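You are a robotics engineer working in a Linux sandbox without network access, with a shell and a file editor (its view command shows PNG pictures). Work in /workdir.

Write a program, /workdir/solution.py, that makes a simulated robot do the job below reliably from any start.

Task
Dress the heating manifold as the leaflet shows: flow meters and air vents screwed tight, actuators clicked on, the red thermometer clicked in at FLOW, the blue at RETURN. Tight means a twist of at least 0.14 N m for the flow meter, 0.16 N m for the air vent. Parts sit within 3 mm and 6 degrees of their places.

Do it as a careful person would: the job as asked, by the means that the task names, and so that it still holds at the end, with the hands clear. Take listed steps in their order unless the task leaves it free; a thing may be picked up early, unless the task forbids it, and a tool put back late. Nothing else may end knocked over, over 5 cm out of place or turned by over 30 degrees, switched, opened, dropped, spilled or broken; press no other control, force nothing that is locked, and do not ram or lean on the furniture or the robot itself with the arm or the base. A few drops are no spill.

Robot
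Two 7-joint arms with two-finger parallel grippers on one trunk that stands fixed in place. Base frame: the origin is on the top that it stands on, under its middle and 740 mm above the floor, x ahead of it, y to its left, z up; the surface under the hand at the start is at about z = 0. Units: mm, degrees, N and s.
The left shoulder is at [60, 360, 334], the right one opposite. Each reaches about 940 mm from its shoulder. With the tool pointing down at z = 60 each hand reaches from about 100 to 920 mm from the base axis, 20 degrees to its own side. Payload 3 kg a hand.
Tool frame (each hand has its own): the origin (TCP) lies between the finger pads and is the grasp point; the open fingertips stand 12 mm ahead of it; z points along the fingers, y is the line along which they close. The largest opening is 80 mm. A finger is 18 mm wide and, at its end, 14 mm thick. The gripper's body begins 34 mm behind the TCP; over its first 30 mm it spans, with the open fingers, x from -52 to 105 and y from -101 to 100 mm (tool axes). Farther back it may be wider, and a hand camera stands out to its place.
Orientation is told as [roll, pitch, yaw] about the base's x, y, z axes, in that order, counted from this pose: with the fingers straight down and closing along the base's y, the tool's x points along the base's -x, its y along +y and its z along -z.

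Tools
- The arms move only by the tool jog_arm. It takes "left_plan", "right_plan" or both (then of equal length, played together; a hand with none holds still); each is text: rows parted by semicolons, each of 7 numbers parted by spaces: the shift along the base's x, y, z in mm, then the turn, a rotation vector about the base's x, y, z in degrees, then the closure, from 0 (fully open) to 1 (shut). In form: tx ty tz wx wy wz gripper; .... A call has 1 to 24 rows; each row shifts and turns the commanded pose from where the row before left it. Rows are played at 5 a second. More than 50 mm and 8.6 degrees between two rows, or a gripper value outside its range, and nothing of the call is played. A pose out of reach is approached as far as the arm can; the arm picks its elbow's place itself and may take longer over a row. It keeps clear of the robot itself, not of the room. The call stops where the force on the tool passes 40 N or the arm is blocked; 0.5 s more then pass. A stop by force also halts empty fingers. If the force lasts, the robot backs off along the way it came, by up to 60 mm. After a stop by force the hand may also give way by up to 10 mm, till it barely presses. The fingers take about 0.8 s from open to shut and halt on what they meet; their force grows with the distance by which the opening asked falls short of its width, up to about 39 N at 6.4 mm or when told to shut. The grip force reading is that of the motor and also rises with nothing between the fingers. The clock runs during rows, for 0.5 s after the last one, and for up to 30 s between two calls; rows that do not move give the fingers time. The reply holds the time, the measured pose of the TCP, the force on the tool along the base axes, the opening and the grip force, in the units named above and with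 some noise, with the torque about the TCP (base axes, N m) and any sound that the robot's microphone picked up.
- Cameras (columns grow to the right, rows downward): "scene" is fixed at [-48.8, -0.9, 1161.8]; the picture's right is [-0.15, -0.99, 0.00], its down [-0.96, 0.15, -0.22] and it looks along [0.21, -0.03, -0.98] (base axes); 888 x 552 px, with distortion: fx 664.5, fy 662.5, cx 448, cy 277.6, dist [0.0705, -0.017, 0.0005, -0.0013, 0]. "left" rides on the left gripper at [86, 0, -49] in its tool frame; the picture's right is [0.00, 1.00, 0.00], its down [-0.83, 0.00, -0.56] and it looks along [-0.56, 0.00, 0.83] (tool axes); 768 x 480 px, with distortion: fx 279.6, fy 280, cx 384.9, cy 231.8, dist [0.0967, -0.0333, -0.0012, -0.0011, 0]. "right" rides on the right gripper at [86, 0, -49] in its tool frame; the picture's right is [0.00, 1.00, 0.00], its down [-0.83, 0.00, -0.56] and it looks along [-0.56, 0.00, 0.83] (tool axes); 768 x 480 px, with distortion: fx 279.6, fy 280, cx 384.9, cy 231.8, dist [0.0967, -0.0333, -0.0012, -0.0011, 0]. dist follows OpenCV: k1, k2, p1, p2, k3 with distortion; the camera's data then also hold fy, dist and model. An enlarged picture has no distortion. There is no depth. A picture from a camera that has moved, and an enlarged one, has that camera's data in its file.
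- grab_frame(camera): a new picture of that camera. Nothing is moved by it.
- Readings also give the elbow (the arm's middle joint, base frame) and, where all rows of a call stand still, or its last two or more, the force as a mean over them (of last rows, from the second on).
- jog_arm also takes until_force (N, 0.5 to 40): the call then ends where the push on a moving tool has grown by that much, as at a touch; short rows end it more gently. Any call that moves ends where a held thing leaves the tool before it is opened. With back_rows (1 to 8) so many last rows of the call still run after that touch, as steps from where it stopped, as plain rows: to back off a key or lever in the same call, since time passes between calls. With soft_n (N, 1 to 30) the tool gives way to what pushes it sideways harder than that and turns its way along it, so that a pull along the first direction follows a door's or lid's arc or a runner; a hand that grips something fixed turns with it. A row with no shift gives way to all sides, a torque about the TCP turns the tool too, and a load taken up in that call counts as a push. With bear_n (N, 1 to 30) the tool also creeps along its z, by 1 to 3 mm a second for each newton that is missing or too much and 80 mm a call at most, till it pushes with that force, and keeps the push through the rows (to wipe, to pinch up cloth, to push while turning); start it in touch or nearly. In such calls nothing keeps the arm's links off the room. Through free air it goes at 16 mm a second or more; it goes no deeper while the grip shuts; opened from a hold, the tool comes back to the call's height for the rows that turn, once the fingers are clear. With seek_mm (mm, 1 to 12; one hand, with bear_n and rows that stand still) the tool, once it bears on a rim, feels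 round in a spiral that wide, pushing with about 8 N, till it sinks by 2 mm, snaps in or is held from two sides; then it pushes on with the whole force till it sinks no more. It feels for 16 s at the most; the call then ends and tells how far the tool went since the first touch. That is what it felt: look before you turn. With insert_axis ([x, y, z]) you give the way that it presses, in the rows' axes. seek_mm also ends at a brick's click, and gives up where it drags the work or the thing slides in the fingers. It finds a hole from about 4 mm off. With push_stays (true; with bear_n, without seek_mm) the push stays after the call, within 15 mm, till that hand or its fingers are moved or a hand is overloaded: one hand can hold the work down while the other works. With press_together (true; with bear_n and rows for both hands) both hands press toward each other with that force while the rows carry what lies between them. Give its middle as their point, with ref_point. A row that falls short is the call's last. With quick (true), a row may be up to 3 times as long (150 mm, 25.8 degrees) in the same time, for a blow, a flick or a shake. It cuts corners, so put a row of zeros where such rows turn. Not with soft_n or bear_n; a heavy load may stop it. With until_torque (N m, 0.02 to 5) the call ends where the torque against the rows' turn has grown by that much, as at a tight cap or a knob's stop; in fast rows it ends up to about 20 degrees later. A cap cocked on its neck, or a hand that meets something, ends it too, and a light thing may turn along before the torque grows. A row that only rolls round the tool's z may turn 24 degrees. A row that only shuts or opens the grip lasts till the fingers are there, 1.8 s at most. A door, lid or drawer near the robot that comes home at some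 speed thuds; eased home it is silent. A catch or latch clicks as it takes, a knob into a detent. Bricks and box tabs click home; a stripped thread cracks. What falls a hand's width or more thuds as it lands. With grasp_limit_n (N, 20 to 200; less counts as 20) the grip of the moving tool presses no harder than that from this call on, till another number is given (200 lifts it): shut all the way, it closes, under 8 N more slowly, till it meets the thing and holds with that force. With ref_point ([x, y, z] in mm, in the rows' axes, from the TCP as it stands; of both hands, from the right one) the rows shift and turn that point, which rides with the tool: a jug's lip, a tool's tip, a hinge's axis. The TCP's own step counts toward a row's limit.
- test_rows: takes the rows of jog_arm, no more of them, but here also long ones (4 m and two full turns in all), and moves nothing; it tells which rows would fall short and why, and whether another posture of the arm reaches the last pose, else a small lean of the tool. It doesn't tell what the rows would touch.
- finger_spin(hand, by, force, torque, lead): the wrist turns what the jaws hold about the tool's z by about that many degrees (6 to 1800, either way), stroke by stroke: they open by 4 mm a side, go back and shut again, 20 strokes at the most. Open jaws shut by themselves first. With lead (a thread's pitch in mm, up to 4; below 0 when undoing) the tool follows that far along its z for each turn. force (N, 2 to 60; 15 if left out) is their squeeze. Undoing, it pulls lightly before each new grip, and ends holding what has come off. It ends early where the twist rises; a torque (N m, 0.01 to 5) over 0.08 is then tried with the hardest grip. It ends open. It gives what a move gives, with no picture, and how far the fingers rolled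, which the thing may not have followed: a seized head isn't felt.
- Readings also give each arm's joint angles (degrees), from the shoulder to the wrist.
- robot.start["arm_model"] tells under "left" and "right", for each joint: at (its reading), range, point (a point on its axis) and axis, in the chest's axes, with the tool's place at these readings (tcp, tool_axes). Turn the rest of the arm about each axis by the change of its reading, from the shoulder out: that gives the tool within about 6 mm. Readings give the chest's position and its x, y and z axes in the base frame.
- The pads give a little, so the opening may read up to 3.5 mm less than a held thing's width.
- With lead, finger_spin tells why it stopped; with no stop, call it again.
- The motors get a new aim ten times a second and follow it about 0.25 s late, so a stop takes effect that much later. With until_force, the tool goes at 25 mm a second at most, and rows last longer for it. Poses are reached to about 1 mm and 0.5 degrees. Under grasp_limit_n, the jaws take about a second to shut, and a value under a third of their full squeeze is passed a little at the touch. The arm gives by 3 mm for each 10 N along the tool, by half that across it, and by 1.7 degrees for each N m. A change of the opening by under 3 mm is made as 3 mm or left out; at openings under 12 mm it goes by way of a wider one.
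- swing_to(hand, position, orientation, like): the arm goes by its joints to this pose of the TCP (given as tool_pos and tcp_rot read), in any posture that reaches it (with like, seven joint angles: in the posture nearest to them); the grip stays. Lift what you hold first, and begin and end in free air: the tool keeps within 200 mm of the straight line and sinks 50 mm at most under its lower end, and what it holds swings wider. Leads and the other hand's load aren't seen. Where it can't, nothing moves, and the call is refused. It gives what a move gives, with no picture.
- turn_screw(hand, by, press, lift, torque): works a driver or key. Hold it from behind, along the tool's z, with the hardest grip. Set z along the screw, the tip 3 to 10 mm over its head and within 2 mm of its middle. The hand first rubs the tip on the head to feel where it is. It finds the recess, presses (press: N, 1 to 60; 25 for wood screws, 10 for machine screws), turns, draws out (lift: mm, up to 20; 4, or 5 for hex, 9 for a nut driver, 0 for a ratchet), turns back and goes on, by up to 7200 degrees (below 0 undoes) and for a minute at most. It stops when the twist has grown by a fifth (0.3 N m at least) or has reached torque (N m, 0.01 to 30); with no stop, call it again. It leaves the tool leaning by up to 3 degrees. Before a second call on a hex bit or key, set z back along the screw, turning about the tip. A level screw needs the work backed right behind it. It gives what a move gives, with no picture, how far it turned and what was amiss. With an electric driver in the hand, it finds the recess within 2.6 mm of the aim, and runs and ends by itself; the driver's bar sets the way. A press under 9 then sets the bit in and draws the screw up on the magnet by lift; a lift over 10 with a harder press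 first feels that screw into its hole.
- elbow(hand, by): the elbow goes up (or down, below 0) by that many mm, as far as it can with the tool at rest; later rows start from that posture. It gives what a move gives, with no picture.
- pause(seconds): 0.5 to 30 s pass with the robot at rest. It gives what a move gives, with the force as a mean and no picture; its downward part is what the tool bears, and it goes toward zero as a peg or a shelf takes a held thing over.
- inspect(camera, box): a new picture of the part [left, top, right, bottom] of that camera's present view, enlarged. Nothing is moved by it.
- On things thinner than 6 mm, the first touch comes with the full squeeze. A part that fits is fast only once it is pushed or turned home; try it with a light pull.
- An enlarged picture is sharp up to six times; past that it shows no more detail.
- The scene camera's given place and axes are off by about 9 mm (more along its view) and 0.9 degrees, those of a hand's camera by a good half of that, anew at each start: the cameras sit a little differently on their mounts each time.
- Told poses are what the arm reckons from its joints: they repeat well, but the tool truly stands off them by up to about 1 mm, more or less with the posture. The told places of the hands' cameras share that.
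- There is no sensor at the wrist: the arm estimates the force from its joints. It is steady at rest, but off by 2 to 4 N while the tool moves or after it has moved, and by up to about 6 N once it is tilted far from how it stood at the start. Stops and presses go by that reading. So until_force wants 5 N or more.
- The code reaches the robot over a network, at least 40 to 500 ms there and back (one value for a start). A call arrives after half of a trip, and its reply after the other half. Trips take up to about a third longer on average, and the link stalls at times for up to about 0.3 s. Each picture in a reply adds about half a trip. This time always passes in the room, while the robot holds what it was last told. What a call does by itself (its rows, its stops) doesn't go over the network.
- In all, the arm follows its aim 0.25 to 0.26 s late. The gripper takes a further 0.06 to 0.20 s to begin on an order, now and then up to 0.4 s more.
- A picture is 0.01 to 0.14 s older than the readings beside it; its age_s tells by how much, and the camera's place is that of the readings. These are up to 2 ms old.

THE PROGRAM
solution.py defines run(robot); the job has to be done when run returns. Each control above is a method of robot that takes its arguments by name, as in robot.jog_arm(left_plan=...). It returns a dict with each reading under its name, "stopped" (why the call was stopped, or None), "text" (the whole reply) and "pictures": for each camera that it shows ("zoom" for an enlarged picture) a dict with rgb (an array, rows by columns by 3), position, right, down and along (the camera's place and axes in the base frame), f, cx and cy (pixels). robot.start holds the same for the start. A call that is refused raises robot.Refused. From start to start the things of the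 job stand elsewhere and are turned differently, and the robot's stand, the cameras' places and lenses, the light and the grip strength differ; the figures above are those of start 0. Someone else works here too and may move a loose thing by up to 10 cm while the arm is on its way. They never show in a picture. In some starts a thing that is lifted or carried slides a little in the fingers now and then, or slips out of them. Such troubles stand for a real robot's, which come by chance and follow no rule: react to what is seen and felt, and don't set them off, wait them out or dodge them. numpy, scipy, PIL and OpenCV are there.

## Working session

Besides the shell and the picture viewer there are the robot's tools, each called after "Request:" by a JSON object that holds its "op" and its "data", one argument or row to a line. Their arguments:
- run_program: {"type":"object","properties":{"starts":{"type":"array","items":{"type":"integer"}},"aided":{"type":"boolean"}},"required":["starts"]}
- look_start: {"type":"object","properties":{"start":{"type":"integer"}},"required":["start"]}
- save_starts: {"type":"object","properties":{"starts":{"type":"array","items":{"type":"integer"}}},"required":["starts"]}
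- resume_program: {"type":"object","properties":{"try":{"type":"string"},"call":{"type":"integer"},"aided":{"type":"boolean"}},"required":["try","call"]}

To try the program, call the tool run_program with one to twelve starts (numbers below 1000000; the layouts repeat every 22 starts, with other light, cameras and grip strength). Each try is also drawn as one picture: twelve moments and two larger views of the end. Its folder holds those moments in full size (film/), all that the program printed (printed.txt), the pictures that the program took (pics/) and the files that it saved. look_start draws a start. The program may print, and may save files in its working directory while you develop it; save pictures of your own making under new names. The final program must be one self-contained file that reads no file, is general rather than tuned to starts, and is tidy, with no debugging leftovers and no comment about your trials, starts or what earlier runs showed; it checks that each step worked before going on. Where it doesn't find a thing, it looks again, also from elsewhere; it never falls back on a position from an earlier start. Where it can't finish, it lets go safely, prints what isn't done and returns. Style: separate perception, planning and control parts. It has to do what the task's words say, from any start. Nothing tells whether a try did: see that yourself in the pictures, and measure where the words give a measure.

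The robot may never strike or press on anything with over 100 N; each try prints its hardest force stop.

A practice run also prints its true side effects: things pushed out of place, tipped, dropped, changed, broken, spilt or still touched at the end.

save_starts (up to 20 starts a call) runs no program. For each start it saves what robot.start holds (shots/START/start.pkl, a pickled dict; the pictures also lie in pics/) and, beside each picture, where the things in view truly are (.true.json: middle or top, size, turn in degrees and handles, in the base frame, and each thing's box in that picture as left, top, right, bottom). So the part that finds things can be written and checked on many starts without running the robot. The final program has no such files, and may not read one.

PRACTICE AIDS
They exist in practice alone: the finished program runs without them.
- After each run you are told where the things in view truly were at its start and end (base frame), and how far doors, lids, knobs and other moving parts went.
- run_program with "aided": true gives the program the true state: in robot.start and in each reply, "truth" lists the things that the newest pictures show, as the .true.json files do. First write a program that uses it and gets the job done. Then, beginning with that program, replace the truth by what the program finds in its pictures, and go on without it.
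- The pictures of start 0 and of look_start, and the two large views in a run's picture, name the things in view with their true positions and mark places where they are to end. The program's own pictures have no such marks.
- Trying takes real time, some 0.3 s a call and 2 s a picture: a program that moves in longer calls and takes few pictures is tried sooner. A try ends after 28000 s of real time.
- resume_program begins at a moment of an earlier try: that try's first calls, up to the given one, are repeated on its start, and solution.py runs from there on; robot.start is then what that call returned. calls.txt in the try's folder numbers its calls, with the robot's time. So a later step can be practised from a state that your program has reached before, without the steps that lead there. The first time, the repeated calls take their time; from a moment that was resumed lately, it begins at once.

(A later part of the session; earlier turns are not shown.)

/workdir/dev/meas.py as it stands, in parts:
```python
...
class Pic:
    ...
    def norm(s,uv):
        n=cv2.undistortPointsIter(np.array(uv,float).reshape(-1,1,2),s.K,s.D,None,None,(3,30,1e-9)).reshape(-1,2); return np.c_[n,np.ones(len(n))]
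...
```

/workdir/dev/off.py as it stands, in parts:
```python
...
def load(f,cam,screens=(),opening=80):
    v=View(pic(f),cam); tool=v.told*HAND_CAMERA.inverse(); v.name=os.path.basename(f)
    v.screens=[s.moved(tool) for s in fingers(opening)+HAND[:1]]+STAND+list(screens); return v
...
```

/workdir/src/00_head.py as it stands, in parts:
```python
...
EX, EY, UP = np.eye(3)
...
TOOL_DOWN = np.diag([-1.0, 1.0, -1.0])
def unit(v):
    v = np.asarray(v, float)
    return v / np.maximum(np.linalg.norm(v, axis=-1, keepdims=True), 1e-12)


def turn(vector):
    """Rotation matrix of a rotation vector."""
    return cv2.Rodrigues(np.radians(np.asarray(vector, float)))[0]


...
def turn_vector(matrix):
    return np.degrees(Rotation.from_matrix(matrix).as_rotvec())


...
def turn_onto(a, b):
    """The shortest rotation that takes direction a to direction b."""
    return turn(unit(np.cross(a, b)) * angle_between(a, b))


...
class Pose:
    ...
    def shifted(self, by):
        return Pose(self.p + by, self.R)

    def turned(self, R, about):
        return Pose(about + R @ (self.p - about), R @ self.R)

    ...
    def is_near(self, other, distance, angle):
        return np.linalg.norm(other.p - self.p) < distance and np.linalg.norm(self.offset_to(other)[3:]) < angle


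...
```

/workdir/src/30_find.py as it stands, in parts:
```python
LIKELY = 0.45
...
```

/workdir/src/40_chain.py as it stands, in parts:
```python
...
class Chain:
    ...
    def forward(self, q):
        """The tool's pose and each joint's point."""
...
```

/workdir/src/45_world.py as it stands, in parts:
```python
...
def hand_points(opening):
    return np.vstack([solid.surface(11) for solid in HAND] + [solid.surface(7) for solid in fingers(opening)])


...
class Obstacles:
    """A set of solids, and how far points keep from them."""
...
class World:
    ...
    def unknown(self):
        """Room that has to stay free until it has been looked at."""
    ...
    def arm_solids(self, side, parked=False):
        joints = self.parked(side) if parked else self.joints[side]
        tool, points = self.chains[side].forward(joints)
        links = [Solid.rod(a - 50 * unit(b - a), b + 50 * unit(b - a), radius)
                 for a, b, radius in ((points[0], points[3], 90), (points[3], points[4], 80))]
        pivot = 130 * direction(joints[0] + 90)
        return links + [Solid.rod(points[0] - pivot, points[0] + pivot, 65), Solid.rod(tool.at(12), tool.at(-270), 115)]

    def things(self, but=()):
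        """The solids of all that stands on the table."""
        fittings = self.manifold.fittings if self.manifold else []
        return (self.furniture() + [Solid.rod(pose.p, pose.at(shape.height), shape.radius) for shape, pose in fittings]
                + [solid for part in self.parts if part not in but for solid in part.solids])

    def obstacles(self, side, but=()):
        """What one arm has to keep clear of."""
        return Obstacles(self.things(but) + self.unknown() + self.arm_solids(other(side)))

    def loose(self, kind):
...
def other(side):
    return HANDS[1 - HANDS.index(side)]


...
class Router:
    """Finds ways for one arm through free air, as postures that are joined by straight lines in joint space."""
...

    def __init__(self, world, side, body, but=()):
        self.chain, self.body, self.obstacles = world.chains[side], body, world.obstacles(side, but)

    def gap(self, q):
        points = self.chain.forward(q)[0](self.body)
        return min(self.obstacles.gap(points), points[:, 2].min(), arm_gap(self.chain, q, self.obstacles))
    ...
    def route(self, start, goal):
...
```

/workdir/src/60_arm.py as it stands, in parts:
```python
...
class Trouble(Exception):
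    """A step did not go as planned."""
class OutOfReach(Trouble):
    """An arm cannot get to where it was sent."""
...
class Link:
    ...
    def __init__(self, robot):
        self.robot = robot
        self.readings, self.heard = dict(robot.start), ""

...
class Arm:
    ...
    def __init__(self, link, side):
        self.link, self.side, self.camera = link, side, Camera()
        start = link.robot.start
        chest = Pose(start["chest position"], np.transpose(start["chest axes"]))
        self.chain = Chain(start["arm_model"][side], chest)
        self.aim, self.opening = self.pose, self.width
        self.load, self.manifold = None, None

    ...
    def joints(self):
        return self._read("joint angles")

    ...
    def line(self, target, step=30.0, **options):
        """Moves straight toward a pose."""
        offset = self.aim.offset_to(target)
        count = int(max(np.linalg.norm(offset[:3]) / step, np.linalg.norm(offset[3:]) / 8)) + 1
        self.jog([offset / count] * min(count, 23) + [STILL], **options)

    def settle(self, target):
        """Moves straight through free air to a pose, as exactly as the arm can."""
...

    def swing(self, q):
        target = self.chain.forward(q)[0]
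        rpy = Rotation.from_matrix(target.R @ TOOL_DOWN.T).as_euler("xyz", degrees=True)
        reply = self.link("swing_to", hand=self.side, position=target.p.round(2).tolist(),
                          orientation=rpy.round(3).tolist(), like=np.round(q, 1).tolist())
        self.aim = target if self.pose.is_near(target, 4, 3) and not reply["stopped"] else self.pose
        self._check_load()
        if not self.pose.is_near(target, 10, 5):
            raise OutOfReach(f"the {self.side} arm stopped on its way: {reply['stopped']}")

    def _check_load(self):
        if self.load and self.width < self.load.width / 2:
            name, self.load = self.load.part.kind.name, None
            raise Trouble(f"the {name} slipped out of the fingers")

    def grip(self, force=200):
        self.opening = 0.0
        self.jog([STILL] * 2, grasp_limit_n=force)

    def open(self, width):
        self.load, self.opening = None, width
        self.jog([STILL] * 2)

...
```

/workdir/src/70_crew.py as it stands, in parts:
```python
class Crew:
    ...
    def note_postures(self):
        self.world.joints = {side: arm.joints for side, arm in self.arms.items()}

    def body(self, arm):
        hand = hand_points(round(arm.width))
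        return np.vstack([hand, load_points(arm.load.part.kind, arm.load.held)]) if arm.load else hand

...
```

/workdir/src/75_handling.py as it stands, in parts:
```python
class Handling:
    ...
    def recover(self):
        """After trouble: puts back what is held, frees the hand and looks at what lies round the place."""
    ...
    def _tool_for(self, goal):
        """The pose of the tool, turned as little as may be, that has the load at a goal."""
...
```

```bash
cd /workdir; cat src/70_crew.py src/75_handling.py src/80_job.py
```

```text
class Crew:
    """The two arms in their world: moving through free air and looking about."""

    SURVEY = {"left": ((235, 330, 18), (-30, 330, 3), (-50, 120, 3), (170, 110, 3)),
              "right": ((235, -480, 18), (-20, -480, 3), (-50, -230, 3), (200, -240, 12))}

    def __init__(self, robot):
        self.link = Link(robot)
        self.arms = {side: Arm(self.link, side) for side in HANDS}
        self.world = World({side: arm.chain for side, arm in self.arms.items()})
        self.doubted = []

    def note_postures(self):
        self.world.joints = {side: arm.joints for side, arm in self.arms.items()}

    def body(self, arm):
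        hand = hand_points(round(arm.width))
        return np.vstack([hand, load_points(arm.load.part.kind, arm.load.held)]) if arm.load else hand

    def travel(self, arm, goal):
        self.note_postures()
        stops = Router(self.world, arm.side, self.body(arm)).route(arm.joints, goal)
        if stops is None:
            raise OutOfReach(f"the {arm.side} arm finds no free way")
        for q in stops:
            arm.swing(q)

    def park(self, arm):
        goal = self.world.parked(arm.side)
        if np.abs(arm.joints - goal).max() > 8:
            self.travel(arm, goal)

    def screens(self, arm, but=None):
        """What may hide things from a hand camera; the parts count only where one of them is looked at."""
        self.note_postures()
        parts = [] if but is None else [solid for part in self.world.parts if part not in but for solid in part.solids]
        return self.world.furniture() + self.world.arm_solids(other(arm.side)) + parts

    def face(self, arm, target, distance, heading, lean):
        """Brings a hand camera to look at a point; tells whether it got there."""
        self.note_postures()
        options = vantages(self.world, arm.side, target, distance, heading, lean, self.body(arm))
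        for q in itertools.islice(options, 3):
            try:
                self.travel(arm, q)
            except Trouble:
                continue
            arm.jog([STILL])
            return True
        return False

    def take_turn(self, arm):
        """Gives the table to one arm."""
        self.park(self.arms[other(arm.side)])

    def _sweep(self, arm):
        """Wide pictures of this arm's half of the table."""
        self.take_turn(arm)
        return [arm.picture(self.screens(arm)) for x, y, lean in self.SURVEY[arm.side]
                if self.face(arm, self.world.manifold.pose([x, y, 0]), 330, 0, lean)]

    def _circle(self, arm):
        """Wide and enlarged pictures of the manifold from three sides."""
        wide, close = [], []
        middle, way = self.world.manifold.pose(Manifold.MIDDLE), 1 if arm.side == "right" else -1
        for heading, radius in ((0, 125), (90, 160), (170, 125)):
            if self.face(arm, middle, 250, way * heading, 24):
                wide.append(arm.picture(self.screens(arm)))
                close.append(arm.close_up(middle, radius, self.screens(arm)))
        return wide, close

    def _spot_manifold(self):
        """Finds the manifold roughly: in the scene camera, with the arms out of the way if need be, else by hand."""
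        scene = View(self.link.robot.start["pictures"]["scene"], Camera())
        learn_table(scene.camera, [scene])
        if manifold := find_manifold([scene]):
            return manifold
        for arm in self.arms.values():
            self.park(arm)
        if manifold := find_manifold([View(self.link("grab_frame", camera="scene")["pictures"]["scene"], scene.camera)]):
            return manifold
        for arm in self.arms.values():
            self.take_turn(arm)
            if self.face(arm, np.array([350.0, 0, 0]), 450, 0, 20):
                view = arm.picture(self.screens(arm))
                learn_table(arm.camera, [view])
                if manifold := find_manifold([view]):
                    return manifold
        raise Trouble("the manifold is nowhere to be seen")

    def survey(self):
        """Finds the manifold, the leaflet and the parts, and calibrates both hand cameras on the manifold."""
        world, wide, close = self.world, {}, {}
        world.manifold = self._spot_manifold()
        for side, arm in self.arms.items():
            sweep, (circle, close[side]) = self._sweep(arm), self._circle(arm)
            wide[side] = sweep + circle
            learn_table(arm.camera, wide[side])
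        rough = find_manifold(sum(wide.values(), [])) or world.manifold
        for side, arm in self.arms.items():
            arm.manifold = calibrate(arm.camera, wide[side] + close[side], rough)
        left, right = (arm.manifold.pose for arm in self.arms.values())
        world.manifold = Manifold(flat_pose(*(left.p + right.p)[:2] / 2, heading_of(left.R[:, 0] + right.R[:, 0])))
        world.leaflet = find_leaflet(sum(wide.values(), []), world.manifold)
        world.surveyed = True
        self._recount([view.behind(world.furniture()) for side in HANDS for view in wide[side] + close[side]])

    def _recount(self, views, middle=None, reach=(360, 650)):
        """Forgets the loose parts that the pictures show to be gone, and notes those that were missing."""
        world = self.world
        middle = [340, world.manifold.pose.p[1]] if middle is None else middle
        world.parts = [part for part in world.parts if part.seated or not is_gone(views, part.kind, part.pose)]
        for _, kind, pose in find_parts(views, world.manifold, world.missing(), middle, reach, world.things()):
            doubts = sum(part.kind is kind and np.linalg.norm(part.middle - kind.middle(pose)) < 8
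                         for part in self.doubted)
            if kind in world.missing() and doubts < 2:
                world.parts.append(Part(kind, pose))

    def doubt(self, part):
        """A close look did not show a part where it was thought to be."""
        self.world.parts.remove(part)
        self.doubted.append(Part(part.kind, part.pose))

    def search_near(self, arm, point):
        """Looks from two sides at the table round a point."""
        point = np.r_[point[:2], 0]
        self.take_turn(arm)
        heading = heading_of(point - arm.chain.shoulder)
        views = [arm.picture(self.screens(arm)) for swing in (-45, 45) if self.face(arm, point, 260, heading + swing, 12)]
        self._recount(views, point, (170, 170))

    def search_everywhere(self):
        self._recount([view for arm in self.arms.values() for view in self._sweep(arm) + self._circle(arm)[0]])


class Handling:
    """One move of one part, each step of it checked by sight or by feel."""

    PITCH = 1.5
    # The squeeze under which the fingers slip on a screwed part at about twice the twist that makes it tight.
    TIGHTENING = {METER: 200, VENT: 25}
    CLICKING = (ACTUATOR, *DIALS)

    def __init__(self, crew, move):
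        self.crew, self.world, self.move = crew, crew.world, move
        self.arm, self.part, self.kind = crew.arms[move.side], move.part, move.part.kind
        self.stop, self.pick = move.pick, move.pick.tool

    def run(self):
        self._take()
        self._approach(self.move.put)
        if self.move.seat:
            self._fit(self.move.seat)
        else:
            self._put_down(self.move.goal)

    def recover(self):
        """After trouble: puts back what is held, frees the hand and looks at what lies round the place."""
        arm, place = self.arm, self.arm.pose.p
        if arm.opening == 0 and not arm.load:
            arm.open(self.stop.opening)
        if np.linalg.norm((place - self.stop.tool.p)[:2]) < 25 and place[2] < self.stop.hover.p[2] - 3:
            self._rise()
        if arm.load:
            self._approach(self.move.pick)
            self._lower(self.pick, 10)
            self._let_go(self.pick * self.move.grip.held)
            place = self.pick.p
        self.crew.search_near(arm, place)

    def _close_up(self, shape, pose, but=(), screens=()):
        radius = np.hypot(shape.radius, shape.height / 2) + 12
        return self.arm.close_up(pose.at(shape.height / 2), radius, [*self.crew.screens(self.arm, but), *screens])

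    def _approach(self, stop):
        self.stop = stop
        self.crew.travel(self.arm, stop.joints)
        self.arm.settle(stop.hover)

    def _rise(self):
        aim = self.arm.aim
        self.arm.line(Pose([*aim.p[:2], self.stop.hover.p[2]], aim.R))

    def _lower(self, target, force):
        """Goes down to a pose, unless something is in the way; returns how far short of it the tool stays."""
        self.arm.line(target, until_force=force)
        return self.arm.pose.p[2] - target.p[2]

    def _see_part(self):
        """Measures where the part rests under the hand."""
        part = self.part
        pose, score = locate_resting([self._close_up(self.kind, part.pose, [part])], self.kind, part.pose)
        if score < LIKELY:
            self.crew.doubt(part)
            raise Trouble(f"the {self.kind.name} is not where it was expected")
        part.pose = pose

    def _take(self):
        arm, part, grip, stop = self.arm, self.part, self.move.grip, self.move.pick
        self.crew.take_turn(arm)
        arm.open(stop.opening)
        self._approach(stop)
        planned = Part(self.kind, part.pose)
        self._see_part()
        swing = np.eye(3) if part.pose.axis[2] > 0.95 else turn_onto(planned.pose.axis, part.pose.axis)
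        self.pick = stop.tool.turned(swing, planned.middle).shifted(part.middle - planned.middle)
        arm.settle(self.pick.shifted((stop.rise - 8) * UP))
        if self._lower(self.pick, 14) > 2.5:
            raise Trouble(f"the fingers met something on their way to the {self.kind.name}")
        arm.grip()
        self.world.parts.remove(part)
        if not grip.width - 5 < arm.width < grip.straddle + 3:
            raise Trouble(f"the fingers did not close on the {self.kind.name}")
        arm.load = Load(part, grip.held, arm.width)
        self._rise()

    def _see_load(self):
        """Measures how the part sits in the fingers."""
        arm, tool = self.arm, self.arm.pose
        expected = tool * arm.load.held
        pose, score = locate_held(self._close_up(self.kind, expected), self.kind, expected, tool)
        if score < 0.8 * LIKELY:
            raise Trouble(f"the {self.kind.name} does not sit in the fingers as it should")
        arm.load.held = tool.inverse() * pose

    def _tool_for(self, goal):
        """The pose of the tool, turned as little as may be, that has the load at a goal."""
        tool = self.stop.tool
        pose = tool * self.arm.load.held
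        tool = tool.turned(turn_onto(pose.axis, goal.axis), pose.p).shifted(goal.p - pose.p)
        hand = tool(hand_points(round(self.arm.width + 4)))
        if min(hand[:, 2].min(), Obstacles(self.world.things()).gap(hand)) < -2:
            raise Trouble(f"the {self.kind.name} has slid too far in the fingers")
        return tool

    def _let_go(self, pose):
        self.part.pose = pose
        self.world.parts.append(self.part)
        self.arm.open(self.stop.opening)
        self._rise()

    def _put_down(self, goal):
        self._see_load()
        tool = self._tool_for(goal)
        self.arm.settle(tool.shifted(25 * UP))
        if self._lower(tool.shifted(-0.5 * UP), 12) > 10:
            raise Trouble(f"something is in the way of putting the {self.kind.name} down")
        self._let_go(goal)
        self._see_part()

    def _neighbours(self, seat):
        """The parts that share a seat's axis."""
        return [part for part in self.world.parts if part.pose.is_near(seat.base, 8, 180)]

    def _see_seat(self, seat):
        """The seat's pose as this arm's camera sees it."""
        arm = self.arm
        own = arm.manifold.pose * self.world.manifold.pose.inverse()
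        load = [solid.moved(arm.pose * arm.load.held) for solid in self.kind.solids]
        view = self._close_up(seat.guide, own * seat.base, self._neighbours(seat), load)
        return (own * seat.pose).shifted(locate_guide(view, seat.guide, own * seat.base))

    def _height_over(self, pose):
        return (self.arm.pose * self.arm.load.held).p[2] - pose.p[2]

    def _insert(self, seat, pose):
        """Brings the part over or into its guide; tells whether it passed the rim."""
        arm, tool = self.arm, self._tool_for(pose.shifted(seat.drop * UP))
        arm.settle(tool.shifted((seat.mouth - seat.drop + 6) * UP))
        if seat.drop:
            return self._lower(tool, 16) < 3
        arm.push(8, 14)
        if self._height_over(pose) > seat.mouth - 2.5:
            arm.push(10, seek_mm=4)
        return self._height_over(pose) < seat.mouth - 2.5

    def _click(self):
        """Presses the part home; tells whether it snapped in."""
        for force in (16, 27, 34):
            if "snap" not in self.arm.link.heard:
                self.arm.push(force)
        return "snap" in self.arm.link.heard

    def _screw(self, pose, height):
        """Runs the part down its thread from a height, and tightens it until the fingers slip."""
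        arm, grip = self.arm, self.move.grip
        arm.open(grip.width + 10)
        arm.settle(Pose(pose.at(grip.height + height), turn_onto(arm.aim.axis, -UP) @ arm.aim.R))
        if height > 1:
            arm.spin(360 * (height - 0.7) / self.PITCH, force=15, lead=self.PITCH)
        if not any(arm.spin(480, force=15, lead=self.PITCH, torque=0.25) for _ in range(2)):
            raise Trouble(f"the {self.kind.name} does not come tight")
        arm.settle(Pose(pose.at(grip.height), turn_onto(arm.aim.axis, -UP) @ arm.aim.R))
        arm.roll(min(0.0, arm.chain.high[6] - 110 - arm.joints[6]))
        arm.grip(self.TIGHTENING[self.kind])
        arm.roll(90)

    def _see_fitted(self, seat, pose):
        """How far above its place the part stands."""
        seen, score = locate_fitted(self._close_up(self.kind, pose, self._neighbours(seat)), self.kind, pose)
        if score < LIKELY:
            self.crew.doubt(self.part)
            raise Trouble(f"the {seat.name} is not seen on its place")
        return seen.p[2] - pose.p[2]

    def _fit(self, seat):
        arm = self.arm
        for _ in range(3):
            self._see_load()
            pose = self._see_seat(seat)
            arm.link.heard = ""
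            if self._insert(seat, pose) and (self.kind not in self.CLICKING or self._click()):
                break
            self._rise()
        else:
            raise Trouble(f"the {seat.name} does not go on")
        if self.kind in self.TIGHTENING:
            self._screw(pose, self._height_over(pose))
        self._let_go(seat.pose)
        if self._see_fitted(seat, pose) > 2:
            raise Trouble(f"the {seat.name} stands too high")
        self.part.seated, seat.part = True, self.part


# ======================================================================================
# The job
# ======================================================================================


class Job:
    """Fills the seats one after the other."""

    MOVES_PER_SEAT = 12

    def __init__(self, robot):
        self.crew = Crew(robot)
        self.world, self.seats, self.failed = self.crew.world, [], []

    def _carry_out(self, move):
        """Makes a move; a pose of the tool at which things go wrong again is avoided from then on."""
        handling = Handling(self.crew, move)
        try:
            handling.run()
        except Trouble as trouble:
            print(f"Trying again: {trouble}.")
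            tool = handling.stop.tool
            if isinstance(trouble, OutOfReach) or sum(tool.is_near(pose, 15, 12) for pose in self.failed) > 1:
                self.world.barred[move.side].append(tool)
            self.failed.append(tool)
            handling.recover()

    def _free_vents(self):
        """Moves air vents that the flow meters would bar the way to."""
        coming = [solid for seat in self.seats if seat.kind is METER for solid in Part(METER, seat.pose).solids]
        seat = next(seat for seat in self.seats if seat.kind is VENT)
        for _ in range(3 * VENT.count):
            planner = Planner(self.world, seat, coming)
            moves = (planner.next_move([part]) for part in self.world.loose(VENT))
            move = next((move for move in moves if move and not move.seat), None)
            if move is None:
                return
            self._carry_out(move)

    def _fill(self, seat):
        searched = 0
        for _ in range(self.MOVES_PER_SEAT):
            parts = self.world.loose(seat.kind)
            move = Planner(self.world, seat).next_move(parts) if parts else None
            if move:
                self._carry_out(move)
                if seat.part:
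                    return
            elif searched < 2:
                searched += 1
                self.crew.search_everywhere()
            else:
                raise Trouble(f"there is no {seat.kind.name} that the arms can get at")
        raise Trouble(f"the {seat.name} could not be fitted")

    def work(self):
        self.crew.survey()
        self.seats = leaflet_steps(self.world.manifold)
        self._free_vents()
        for seat in self.seats:
            self._fill(seat)

    def withdraw(self):
        for arm in self.crew.arms.values():
            self.crew.park(arm)

    def report(self):
        left = [seat.name for seat in self.seats if not seat.part]
        print("The manifold is dressed." if self.seats and not left else f"Not done: {', '.join(left) or 'everything'}.")


def run(robot):
    job = Job(robot)
    for step in (job.work, job.withdraw):
        try:
            step()
        except Trouble as trouble:
            print(f"Giving up: {trouble}.")
    job.report()
```

```bash
cd /workdir; cat dev/mk.sh dev/log.py dev/t_job.py dev/t_survey.py dev/hook.py dev/resume.json dev/lg.sh dev/collect.py; ls dev/worlds runs; du -sh runs; df -h . | tail -1
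```

```text
#!/bin/bash
# mk.sh tail.py : library parts plus a tail -> solution.py
cd /workdir; cat src/[0-8]*.py "$@" > solution.py; python3 -m py_compile solution.py

# ---------------- development only ----------------
import pickle,time,os,json
np.set_printoptions(precision=1,suppress=True,linewidth=200)
LOG=open('log.txt','w'); NC=[0]; STATE={}
def log(*a): print(f'[{NC[0]}]',*a,file=LOG,flush=True)
_call=Link.__call__
def spy(self,name,**k):
    NC[0]+=1
    try: r=_call(self,name,**k)
    except Trouble as e: log('REFUSED',name,e); raise
    if r.get('truth'): STATE['truth']=r['truth']
    opts={a:b for a,b in k.items() if a not in('left_plan','right_plan','position','orientation','like','hand','camera','box','insert_axis')}
    if 'time' in r:
        sd=k.get('hand') or ('left' if 'left_plan' in k else 'right')
        notes=[l for l in r['text'].split('\n') if l.strip() and not l.startswith(('left_','right_','time','chest','truth','stops so far')) and 'joints allow' not in l]
        if opts or r.get('stopped') or notes or 1: log('*' if opts or notes else ' ',name,sd[0],opts or '','t=%.0f'%r['time'],np.array(r[sd+'_tool_pos']),'F',np.array(r[sd+'_wrist_force']),'w',r[sd+'_grip_width'],'q7',r[sd+'_joint angles'][6],' | '.join(notes)[:400])
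    return r
Link.__call__=spy
def wrap(name,fmt):
    f=globals()[name]
    def g(*a,**k):
        r=f(*a,**k); log(' ',name,fmt(a,r)); STATE.setdefault('seen',[]).append((NC[0],name,a,r)); dump_seen(name,a,r); return r
    globals()[name]=g
def dump_seen(name,a,r):
    v=a[0][0] if isinstance(a[0],list) else a[0]; shape=a[1]; P=r[0] if isinstance(r,tuple) else a[2].shifted(r)
    im=(255*(v.rgb/255.)**.8).astype('u1').copy(); px,seen=v.look(shape.edges(P,v.pose.p,1.5)[0])
    for u in px[seen]: cv2.circle(im,(int(u[0]*16),int(u[1]*16)),22,(0,255,0),-1,cv2.LINE_AA,4)
    cv2.imwrite(f'o{NC[0]:04d}_{name[7:]}.jpg',im[::-1,::-1,::-1]); STATE['seen'].clear()
wrap('locate_resting',lambda a,r:f'{a[1].name} d={a[1].middle(r[0])-a[1].middle(a[2])} ang={angle_between(r[0].axis,a[2].axis):.1f} s={r[1]:.2f}')
wrap('locate_held',lambda a,r:f'd={(a[1].middle(r[0])-a[1].middle(a[2]))@a[3].R} ang={turn_vector(turn_onto(a[2].axis,r[0].axis))@a[3].R} s={r[1]:.2f}')
wrap('locate_guide',lambda a,r:f'd={r}')
wrap('locate_fitted',lambda a,r:f'{a[1].name} d={r[0].p-a[2].p} ang={angle_between(r[0].axis,UP):.1f} s={r[1]:.2f}')
KN={k.name:k for k in KINDS}
def save_state(c,seats=()):
    w=c.world; P=lambda p:(p.p,p.R)
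    pickle.dump(dict(manifold=P(w.manifold.pose),leaflet=P(w.leaflet),parts=[(p.kind.name,*P(p.pose)) for p in w.parts],seated=[p.seated for p in w.parts],
      seats=[w.parts.index(s.part) if s.part in w.parts else None for s in seats],
      cams={h:(a.camera.error.p,a.camera.error.R,a.camera.table,*P(a.manifold.pose)) for h,a in c.arms.items()}),open('world.pkl' if not os.path.exists('world.pkl') else f'state{NC[0]:04d}.pkl','wb'))
def resumed(robot):
    """a crew in the state named in dev/resume.json"""
    if 'arm_model' in robot.start and robot.start['time']==0: return None,None
    R=json.load(open('/workdir/dev/resume.json')); s0=pickle.load(open(f"/workdir/shots/{R['start']%22}/start.pkl",'rb')); D=pickle.load(open('/workdir/runs/'+R['state'],'rb'))
    for k in ('arm_model','chest position','chest axes'): robot.start.setdefault(k,s0[k])
    robot.start['pictures']=s0['pictures'] if 'left' not in robot.start.get('pictures',{}) else robot.start['pictures']; NC[0]=R['call']
    c=Crew(robot); w=c.world; w.manifold=Manifold(Pose(*D['manifold'])); w.leaflet=Pose(*D['leaflet']); w.surveyed=True
    w.parts=[Part(KN[n],Pose(p,Q),s) for (n,p,Q),s in zip(D['parts'],D.get('seated',[False]*30))]
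    for h,a in c.arms.items():
        e=D['cams'][h]; a.camera.error=Pose(*e[:2]); a.camera.table=e[2]; a.manifold=Manifold(Pose(*e[3:]))
    seats=leaflet_steps(w.manifold)
    for s,i in zip(seats,D.get('seats',[])): s.part=None if i is None else w.parts[i]
    return c,seats
def truth_near(name,p):
    L=[t for t in STATE.get('truth',[]) if name in t['name']]
    return min(L,key=lambda t:np.linalg.norm(np.array(t['centre'][:2])-p[:2])) if L else None
import traceback
_carry=Job._carry_out
def carry(self,mv):
    save_state(self.crew,self.seats); g=mv.grip
    log('MOVE',mv.seat.name if mv.seat else mv.part.kind.name+(' ^' if mv.goal.axis[2]>.99 else ' ~'),mv.side,f'h{g.height} t{g.tilt} s{g.skew} e{int(g.endwise)}',mv.part.middle,'->',mv.part.kind.middle(mv.goal),f'cost {mv.pick.cost:.1f} {mv.put.cost:.1f} cpu {time.process_time():.0f}')
    _carry(self,mv)
Job._carry_out=carry
_T=Trouble.__init__
def _ti(self,*a): _T(self,*a); log('TROUBLE',*a)
Trouble.__init__=_ti
_rc=Crew._recount
def rc(self,*a,**k):
    old=list(self.world.parts); _rc(self,*a,**k)
    log('RECOUNT gone',[(p.kind.name,p.middle.round().tolist()) for p in old if p not in self.world.parts],'new',[(p.kind.name,p.middle.round().tolist()) for p in self.world.parts if p not in old] if old else len(self.world.parts),'missing',[k.name for k in self.world.missing()])
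Crew._recount=rc
if os.path.exists('/workdir/dev/hook.py'): exec(open('/workdir/dev/hook.py').read())
def run(robot):
    c,seats=resumed(robot); job=Job(robot)
    try:
        if c is None: job.work()
        else:
            job.crew,job.world,job.seats=c,c.world,seats
            if not any(s.part for s in seats): job._free_vents()
            for seat in seats:
                if not seat.part: job._fill(seat)
    except Trouble as t: print('Giving up',t); log(traceback.format_exc())
    try: job.withdraw()
    except Trouble as t: print('withdraw',t)
    job.report(); print('calls',NC[0],'t',job.crew.link.readings['time'],'cpu',round(time.process_time()))
import pickle,time
def run(robot):
    c=Crew(robot); c.survey(); w=c.world
    print(len(w.parts),[k.name for k in KINDS if len(w.loose(k))<k.count],round(time.process_time()))
    pickle.dump(dict(manifold=(w.manifold.pose.p,w.manifold.pose.R),leaflet=(w.leaflet.p,w.leaflet.R),parts=[(p.kind.name,p.pose.p,p.pose.R) for p in w.parts],
       cams={h:(a.camera.error.p,a.camera.error.R,a.camera.table,a.manifold.pose.p,a.manifold.pose.R) for h,a in c.arms.items()}),open('world.pkl','wb'))
def tr(h,tag):
    r=h.arm.link('grab_frame',camera=h.arm.side); t=truth_near(h.kind.name,h.arm.pose.p); log('   TRUTH',tag,t and (t['centre'],t['yaw'],t['tilt']))
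_spin=Arm.spin; _roll=Arm.roll; CUR={}
_scr=Handling._screw
def scr(self,*a): CUR['h']=self; tr(self,'start'); _scr(self,*a)
Handling._screw=scr
def spin(self,*a,**k): r=_spin(self,*a,**k); tr(CUR['h'],'spin'); return r
def roll(self,a): _roll(self,a); a>0 and tr(CUR['h'],'roll')
Arm.spin=spin; Arm.roll=roll
{"start":0,"state":"021_start0/world.pkl","call":50}
#!/bin/bash
# lg.sh RUN [pattern] : the gist of a run's log
grep -E "${2:-MOVE|TROUBLE|RECOUNT|REFUSED|stopped|heard}" /workdir/runs/$1*/log.txt | sed -E 's/; the commanded pose.*//; s/np.float64//g' | cut -c1-${3:-200}
import glob,pickle,re,os
for f in sorted(glob.glob('/workdir/runs/*/world.pkl')):
    n=int(re.search(r'start(\d+)',f).group(1)); D=pickle.load(open(f,'rb')); D['start']=n; D['run']=os.path.dirname(f)
    o=f'/workdir/dev/worlds/{n%22}.pkl'
    if not os.path.exists(o): pickle.dump(D,open(o,'wb'))
dev/worlds:
0.pkl
1.pkl
10.pkl
13.pkl
16.pkl
2.pkl
3.pkl
4.pkl
5.pkl
8.pkl
9.pkl

runs:
003_start0
004_start0
005_start0
006_start1
007_start0
008_start0
009_start2
010_start0
011_start0
012_start0
013_start0
014_start0
015_start0
016_start0
017_start0
018_start0
018_start3
018_start5
019_start20
019_start3
020_start1
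020_start10
020_start13
020_start14
020_start16
020_start5
020_start8
020_start9
021_start0
021_start1
021_start2
021_start3
021_start4
021_start5
022_start0
023_start0
024_start0
025_start11
025_start12
025_start14
025_start15
025_start17
025_start18
025_start19
025_start20
025_start21
025_start6
025_start7
716M	runs
/dev/vda        252G  2.4G   79G   3% /
```

```bash
cd /workdir; python3 dev/collect.py; rm dev/hook.py; dev/lg.sh 024 'REFUSED' 400; grep -n -B6 -A3 REFUSED runs/024*/log.txt | cut -c1-220 | head -60; ls runs/025_start20; tail -8 runs/025_start20/calls.txt | cut -c1-400; tail -5 runs/025_start20/printed.txt | cut -c1-400
```

```text
[635] REFUSED swing_to swing_to was refused: it found no way there; nothing moved
605-[630] MOVE adapter ring ^ left h9.5 t-15 s0.0 e0 [ 252.3 -422.2    5.3] -> [480.  300.    5.5] cost 0.1 0.2 cpu 122
606-[631]   jog_arm l  t=1426 [284.6 -64.1 137.1] F [ 0.4 -0.2 -0.9] w 47.5 q7 21.4 
607-[632]   swing_to l  t=1427 [287.6 -64.5 188.1] F [ 0.8  1.  -0.7] w 47.5 q7 21.8 
608-[633]   swing_to l  t=1428 [284.9 -63.9 199.9] F [ 1.2  1.2 -2. ] w 47.5 q7 22.2 
609-[634]   swing_to l  t=1430 [ 308.5 -217.4  204.6] F [ 2.3  0.4 -0.5] w 47.5 q7 -3.7 
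610-[635] TROUBLE swing_to was refused: it found no way there; nothing moved
611:[635] REFUSED swing_to swing_to was refused: it found no way there; nothing moved
612-[636]   swing_to l  t=1431 [ 303.2 -224.8  177. ] F [ 1.8  0.7 -1.2] w 47.5 q7 -29.5 
613-[637]   swing_to l  t=1432 [ 306.1 -224.4  176.8] F [ 3.5  1.8 -2.6] w 47.5 q7 -34.1 
614-[638]   jog_arm l  t=1433 [ 306.1 -224.3  176.9] F [ 3.5  1.8 -2.8] w 47.5 q7 -34.0 
calls.txt
film
film.png
pics
printed.txt
solution.py
18 19.6 s swing_to
19 20.5 s jog_arm
20 20.6 s grab_frame
21 20.8 s inspect
22 23.5 s swing_to
23 24.3 s jog_arm
24 24.5 s grab_frame
25 24.7 s inspect
    reply = self.link("swing_to", hand=self.side, position=target.p.round(2).tolist(),
                      orientation=rpy.round(3).tolist(), like=np.round(q, 1).tolist())
  File "solution.py", line 1423, in __call__
    raise Trouble(f"{name} was refused: {refusal}") from None
<run_path>.Trouble: swing_to was refused: it found no way there; nothing moved
```

View /workdir/start0/pics/000_scene.png

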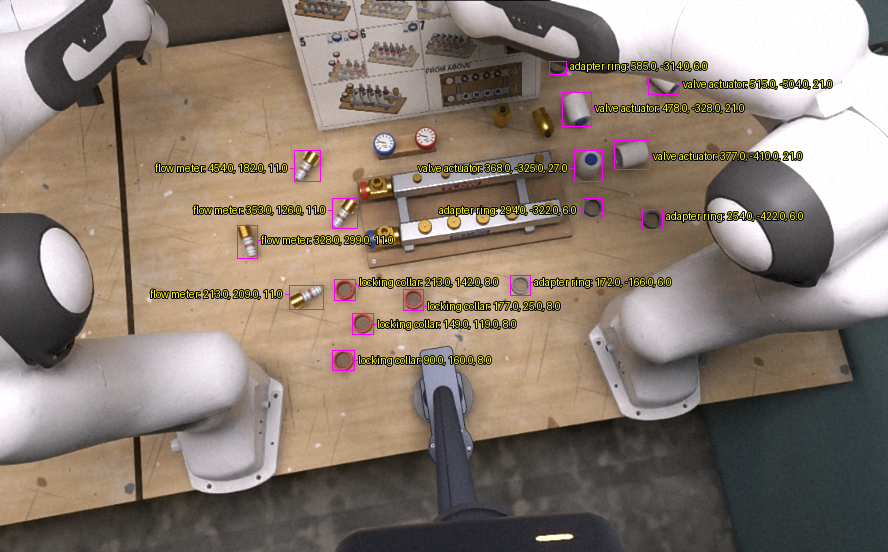

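```bash
cd /workdir; python3 - <<'E'
import re
def sub(f,a,b):
    s=open(f).read(); assert s.count(a)==1,(f,a,s.count(a)); open(f,'w').write(s.replace(a,b))
sub('src/60_arm.py','''    def swing(self, q):
        target = self.chain.forward(q)[0]
        rpy = Rotation.from_matrix(target.R @ TOOL_DOWN.T).as_euler("xyz", degrees=True)
        reply = self.link("swing_to", hand=self.side, position=target.p.round(2).tolist(),
                          orientation=rpy.round(3).tolist(), like=np.round(q, 1).tolist())
        self.aim = target if self.pose.is_near(target, 4, 3) and not reply["stopped"] else self.pose
        self._check_load()
        if not self.pose.is_near(target, 10, 5):
            raise OutOfReach(f"the {self.side} arm stopped on its way: {reply['stopped']}")
''','''    def swing(self, q):
        """Goes to a posture by the joints. A swing that is refused is made in halves, and a short one by rows."""
        target = self.chain.forward(q)[0]
        rpy = Rotation.from_matrix(target.R @ TOOL_DOWN.T).as_euler("xyz", degrees=True)
        try:
            reply = self.link("swing_to", hand=self.side, position=target.p.round(2).tolist(),
                              orientation=rpy.round(3).tolist(), like=np.round(q, 1).tolist())
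            self.aim = target if self.pose.is_near(target, 4, 3) and not reply["stopped"] else self.pose
        except Trouble:
            if np.abs(q - self.joints).max() > 12:
                self.swing((self.joints + q) / 2)
                self.swing(q)
            else:
                self.line(target)
        self._check_load()
        if not self.pose.is_near(target, 10, 5):
            raise OutOfReach(f"the {self.side} arm stopped on its way")
''')
sub('src/70_crew.py','''        self.note_postures()
        stops = Router(self.world, arm.side, self.body(arm)).route(arm.joints, goal)
        if stops is None:
            raise OutOfReach(f"the {arm.side} arm finds no free way")
        for q in stops:
            arm.swing(q)
''','''        """Goes to a posture through free air, and by another way if the first one is blocked."""
        shunned = []
        while len(shunned) < 3:
            self.note_postures()
            stops = Router(self.world, arm.side, self.body(arm), shunned).route(arm.joints, goal)
            if stops is None:
                break
            try:
                for q in stops:
                    arm.swing(q)
                return
            except OutOfReach:
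                if np.abs(arm.joints - goal).max() < 12:
                    break
                shunned.append(arm.joints + 15 * unit(q - arm.joints))
        raise OutOfReach(f"the {arm.side} arm finds no free way")
''')
sub('src/45_world.py','''    def __init__(self, world, side, body, but=()):
        self.chain, self.body, self.obstacles = world.chains[side], body, world.obstacles(side, but)

    def gap(self, q):
''','''    def __init__(self, world, side, body, shunned=()):
        self.chain, self.body, self.obstacles = world.chains[side], body, world.obstacles(side)
        self.shunned = shunned

    def gap(self, q):
        if any(np.linalg.norm(q - posture) < 14 for posture in self.shunned):
            return -np.inf
''')
sub('src/45_world.py','''    def obstacles(self, side, but=()):
        """What one arm has to keep clear of."""
        return Obstacles(self.things(but) + self.unknown() + self.arm_solids(other(side)))
''','''    def obstacles(self, side):
        """What one arm has to keep clear of."""
        return Obstacles(self.things() + self.unknown() + self.arm_solids(other(side)))
''')
sub('src/75_handling.py','''    def _tool_for(self, goal):
        """The pose of the tool, turned as little as may be, that has the load at a goal."""
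        tool = self.stop.tool
        pose = tool * self.arm.load.held
        tool = tool.turned(turn_onto(pose.axis, goal.axis), pose.p).shifted(goal.p - pose.p)
        hand = tool(hand_points(round(self.arm.width + 4)))
        if min(hand[:, 2].min(), Obstacles(self.world.things()).gap(hand)) < -2:
            raise Trouble(f"the {self.kind.name} has slid too far in the fingers")
        return tool
''','''    def _tool_for(self, goal, share=1.0):
        """The pose of the tool that has the load at a goal and takes out a share of its lean; None if it has no room."""
        tool = self.stop.tool
        pose = tool * self.arm.load.held
        righting = turn(share * turn_vector(turn_onto(pose.axis, goal.axis)))
        tool = tool.turned(righting, pose.p).shifted(goal.p - pose.p)
        hand = tool(hand_points(round(self.arm.width + 4)))
        return tool if min(hand[:, 2].min(), Obstacles(self.world.things()).gap(hand)) > -2 else None
''')
sub('src/75_handling.py','''        tool = self._tool_for(goal)
        self.arm.settle(tool.shifted(25 * UP))
''','''        tool = self._tool_for(goal) or self._tool_for(goal, 0.5) or self._tool_for(goal, 0) or self.stop.tool
        self.arm.settle(tool.shifted(25 * UP))
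''')
sub('src/75_handling.py','''        arm.settle(tool.shifted((seat.mouth - seat.drop + 6) * UP))
''','''        if tool is None:
            raise Trouble(f"the {self.kind.name} has slid too far in the fingers")
        arm.settle(tool.shifted((seat.mouth - seat.drop + 6) * UP))
''')
sub('src/75_handling.py','if score < 0.8 * LIKELY:','if score < LIKELY:')
sub('src/80_job.py','''            self.failed.append(tool)
            handling.recover()
''','''            self.failed.append(tool)
            self._recover(handling)

    @staticmethod
    def _recover(handling):
        for _ in range(2):
            try:
                return handling.recover()
            except Trouble as trouble:
                print(f"Trying again: {trouble}.")
        return handling.recover()
''')
E
cat > dev/sub.py <<'E'
def sub(f,a,b):
    f='/workdir/src/'+f if not f.startswith(('/','src','dev')) else f
    s=open(f).read(); assert s.count(a)==1,(f,a[:80],s.count(a)); open(f,'w').write(s.replace(a,b))
def between(f,a,b,new):
    """replace from the start of a up to the start of b"""
    f='/workdir/src/'+f if not f.startswith(('/','src','dev')) else f
    s=open(f).read(); assert s.count(a)==1,(f,a,s.count(a)); i=s.index(a); j=len(s) if b is None else s.index(b,i+1); open(f,'w').write(s[:i]+new+s[j:])
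E
dev/mk.sh dev/log.py dev/t_job.py
```

```text
(no output)
```

Request:
{"op": "run_program", "data": {
  "starts": [22,23,25]
}}

```text
start 22: the program ran to its end; ended at 2310 s after 1042 calls; force stops 0; side effects: none; picture: runs/026_start22/film.png
truly, at the start (base frame, mm): locking collar middle [149.0, 119.0, 8.0], turned 125.0 degrees; adapter ring middle [254.0, -422.0, 6.0], turned 124.0 degrees; locking collar middle [90.0, 160.0, 8.0], turned -8.0 degrees; adapter ring middle [172.0, -166.0, 6.0], turned -134.0 degrees; locking collar middle [213.0, 142.0, 8.0], turned -172.0 degrees; adapter ring middle [585.0, -314.0, 6.0], turned 143.0 degrees; locking collar middle [177.0, 25.0, 8.0], turned -61.0 degrees; adapter ring middle [294.0, -322.0, 6.0], turned -150.0 degrees; flow meter middle [353.0, 126.0, 11.0], turned 136.0 degrees; valve actuator middle [368.0, -325.0, 27.0], turned -66.0 degrees; flow meter middle [213.0, 209.0, 11.0], turned -69.0 degrees; valve actuator middle [377.0, -410.0, 21.0], turned -35.0 degrees; flow meter middle [454.0, 182.0, 11.0], turned 139.0 degrees; valve actuator middle [478.0, -328.0, 21.0], turned -125.0 degrees; flow meter middle [328.0, 299.0, 11.0], turned -170.0 degrees; valve actuator middle [515.0, -504.0, 21.0], turned -98.0 degrees
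truly, at the end (base frame, mm): locking collar middle [375.0, -65.0, 74.0], turned 59.0 degrees; adapter ring middle [285.0, -116.0, 72.0], turned 24.0 degrees; locking collar middle [375.0, -165.0, 74.0], turned -124.0 degrees; adapter ring middle [285.0, -15.0, 72.0], turned -159.0 degrees; locking collar middle [375.0, -15.0, 74.0], turned 147.0 degrees; locking collar middle [375.0, -115.0, 74.0], turned -47.0 degrees; adapter ring middle [285.0, -65.0, 72.0], turned 129.0 degrees; flow meter middle [375.0, -165.0, 94.0], turned -49.0 degrees; valve actuator middle [285.0, -15.0, 93.0], turned 10.0 degrees; flow meter middle [375.0, -115.0, 94.0], turned -13.0 degrees; valve actuator middle [285.0, -165.0, 93.0], turned -44.0 degrees; flow meter middle [375.0, -65.0, 94.0], turned -83.0 degrees; valve actuator middle [285.0, -65.0, 93.0], turned -77.0 degrees; flow meter middle [375.0, -15.0, 94.0], turned -42.0 degrees; valve actuator middle [285.0, -115.0, 93.0], turned -48.0 degrees; air vent middle [375.0, -230.0, 93.0], turned 109.0 degrees
Trying again: the flow meter slipped out of the fingers.
Trying again: the locking collar slipped out of the fingers.
Trying again: the actuator slipped out of the fingers.
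Trying again: the fingers did not close on the actuator.
Trying again: the fingers did not close on the actuator.
Trying again: the fingers did not close on the actuator.
Trying again: the fingers did not close on the actuator.
The manifold is dressed.
calls 1042 t 2310.0 cpu 475

start 23: the program ran to its end; ended at 1241 s after 459 calls; force stops 0; side effects: none; picture: runs/026_start23/film.png
truly, at the start (base frame, mm): locking collar middle [25.0, 125.0, 8.0], turned -104.0 degrees; adapter ring middle [82.0, -138.0, 6.0], turned 173.0 degrees; locking collar middle [465.0, 212.0, 8.0], turned 6.0 degrees; adapter ring middle [122.0, -250.0, 6.0], turned -98.0 degrees; locking collar middle [139.0, -134.0, 8.0], turned 20.0 degrees; locking collar middle [338.0, 180.0, 8.0], turned 162.0 degrees; adapter ring middle [379.0, -490.0, 6.0], turned -24.0 degrees; flow meter middle [294.0, 88.0, 28.0], turned -110.0 degrees; valve actuator middle [216.0, -391.0, 27.0], turned -85.0 degrees; flow meter middle [257.0, 192.0, 11.0], turned 107.0 degrees; valve actuator middle [292.0, -433.0, 27.0], turned -96.0 degrees; flow meter middle [227.0, 86.0, 11.0], turned 178.0 degrees; valve actuator middle [381.0, -388.0, 21.0], turned -18.0 degrees; flow meter middle [354.0, 107.0, 11.0], turned 92.0 degrees; valve actuator middle [503.0, -399.0, 21.0], turned 28.0 degrees; air vent middle [404.0, -194.0, 27.0], turned -75.0 degrees
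truly, at the end (base frame, mm): locking collar middle [25.0, 125.0, 8.0], turned -104.0 degrees; adapter ring middle [82.0, -138.0, 6.0], turned 173.0 degrees; locking collar middle [465.0, 212.0, 8.0], turned 6.0 degrees; adapter ring middle [122.0, -250.0, 6.0], turned -98.0 degrees; locking collar middle [139.0, -134.0, 8.0], turned 20.0 degrees; adapter ring middle [108.0, -496.0, 6.0], turned -86.0 degrees; locking collar middle [338.0, 180.0, 8.0], turned 162.0 degrees; adapter ring middle [379.0, -490.0, 6.0], turned -24.0 degrees; flow meter middle [325.0, -65.0, 94.0], turned 159.0 degrees; valve actuator middle [216.0, -391.0, 27.0], turned -85.0 degrees; flow meter middle [325.0, -115.0, 94.0], turned -68.0 degrees; valve actuator middle [292.0, -433.0, 27.0], turned -96.0 degrees; flow meter middle [325.0, -215.0, 94.0], turned 113.0 degrees; valve actuator middle [381.0, -388.0, 21.0], turned -18.0 degrees; flow meter middle [325.0, -165.0, 94.0], turned 153.0 degrees; valve actuator middle [503.0, -399.0, 21.0], turned 28.0 degrees
Trying again: the air vent does not come tight.
Giving up there is no air vent that the arms can get at
Not done: air vent at RETURN, locking collar 1, locking collar 2, locking collar 3, locking collar 4, red thermometer at FLOW, blue thermometer at RETURN, adapter ring 1, adapter ring 2, adapter ring 3, adapter ring 4, actuator 1, actuator 2, actuator 3, actuator 4.
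calls 459 t 1241.0 cpu 121

start 25: the program ran to its end; ended at 1931 s after 823 calls; force stops 0; side effects: none; picture: runs/026_start25/film.png
truly, at the start (base frame, mm): locking collar middle [289.0, 329.0, 8.0], turned -180.0 degrees; locking collar middle [394.0, 364.0, 8.0], turned -179.0 degrees; adapter ring middle [89.0, -227.0, 6.0], turned 85.0 degrees; adapter ring middle [549.0, -264.0, 6.0], turned 72.0 degrees; locking collar middle [476.0, 386.0, 8.0], turned 14.0 degrees; adapter ring middle [104.0, 7.0, 6.0], turned 20.0 degrees; flow meter middle [351.0, 287.0, 28.0], turned -122.0 degrees; valve actuator middle [361.0, -185.0, 27.0], turned -114.0 degrees; flow meter middle [231.0, 361.0, 11.0], turned -114.0 degrees; valve actuator middle [329.0, -353.0, 21.0], turned 56.0 degrees; flow meter middle [447.0, 311.0, 28.0], turned -55.0 degrees; valve actuator middle [449.0, -216.0, 21.0], turned -90.0 degrees; flow meter middle [286.0, 379.0, 28.0], turned -85.0 degrees; valve actuator middle [442.0, -301.0, 21.0], turned 44.0 degrees; air vent middle [474.0, 0.0, 16.0], turned 45.0 degrees; red thermometer middle [465.0, 107.0, 22.0], turned -90.0 degrees
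truly, at the end (base frame, mm): locking collar middle [375.0, 85.0, 74.0], turned 164.0 degrees; adapter ring middle [285.0, 85.0, 72.0], turned 116.0 degrees; locking collar middle [375.0, 35.0, 74.0], turned -176.0 degrees; locking collar middle [375.0, -15.0, 74.0], turned 21.0 degrees; adapter ring middle [285.0, 135.0, 72.0], turned -172.0 degrees; locking collar middle [375.0, 134.0, 74.0], turned -126.0 degrees; adapter ring middle [285.0, 35.0, 72.0], turned 1.0 degrees; flow meter middle [375.0, 135.0, 94.0], turned 173.0 degrees; valve actuator middle [285.0, 135.0, 93.0], turned -158.0 degrees; flow meter middle [375.0, -15.0, 94.0], turned -157.0 degrees; valve actuator middle [285.0, 35.0, 93.0], turned 104.0 degrees; flow meter middle [375.0, 85.0, 94.0], turned 164.0 degrees; valve actuator middle [285.0, -15.0, 93.0], turned 24.0 degrees; flow meter middle [375.0, 35.0, 94.0], turned -75.0 degrees; valve actuator middle [285.0, 85.0, 93.0], turned 104.0 degrees; air vent middle [375.0, -80.0, 93.0], turned -140.0 degrees
The manifold is dressed.
calls 823 t 1930.7 cpu 179
```

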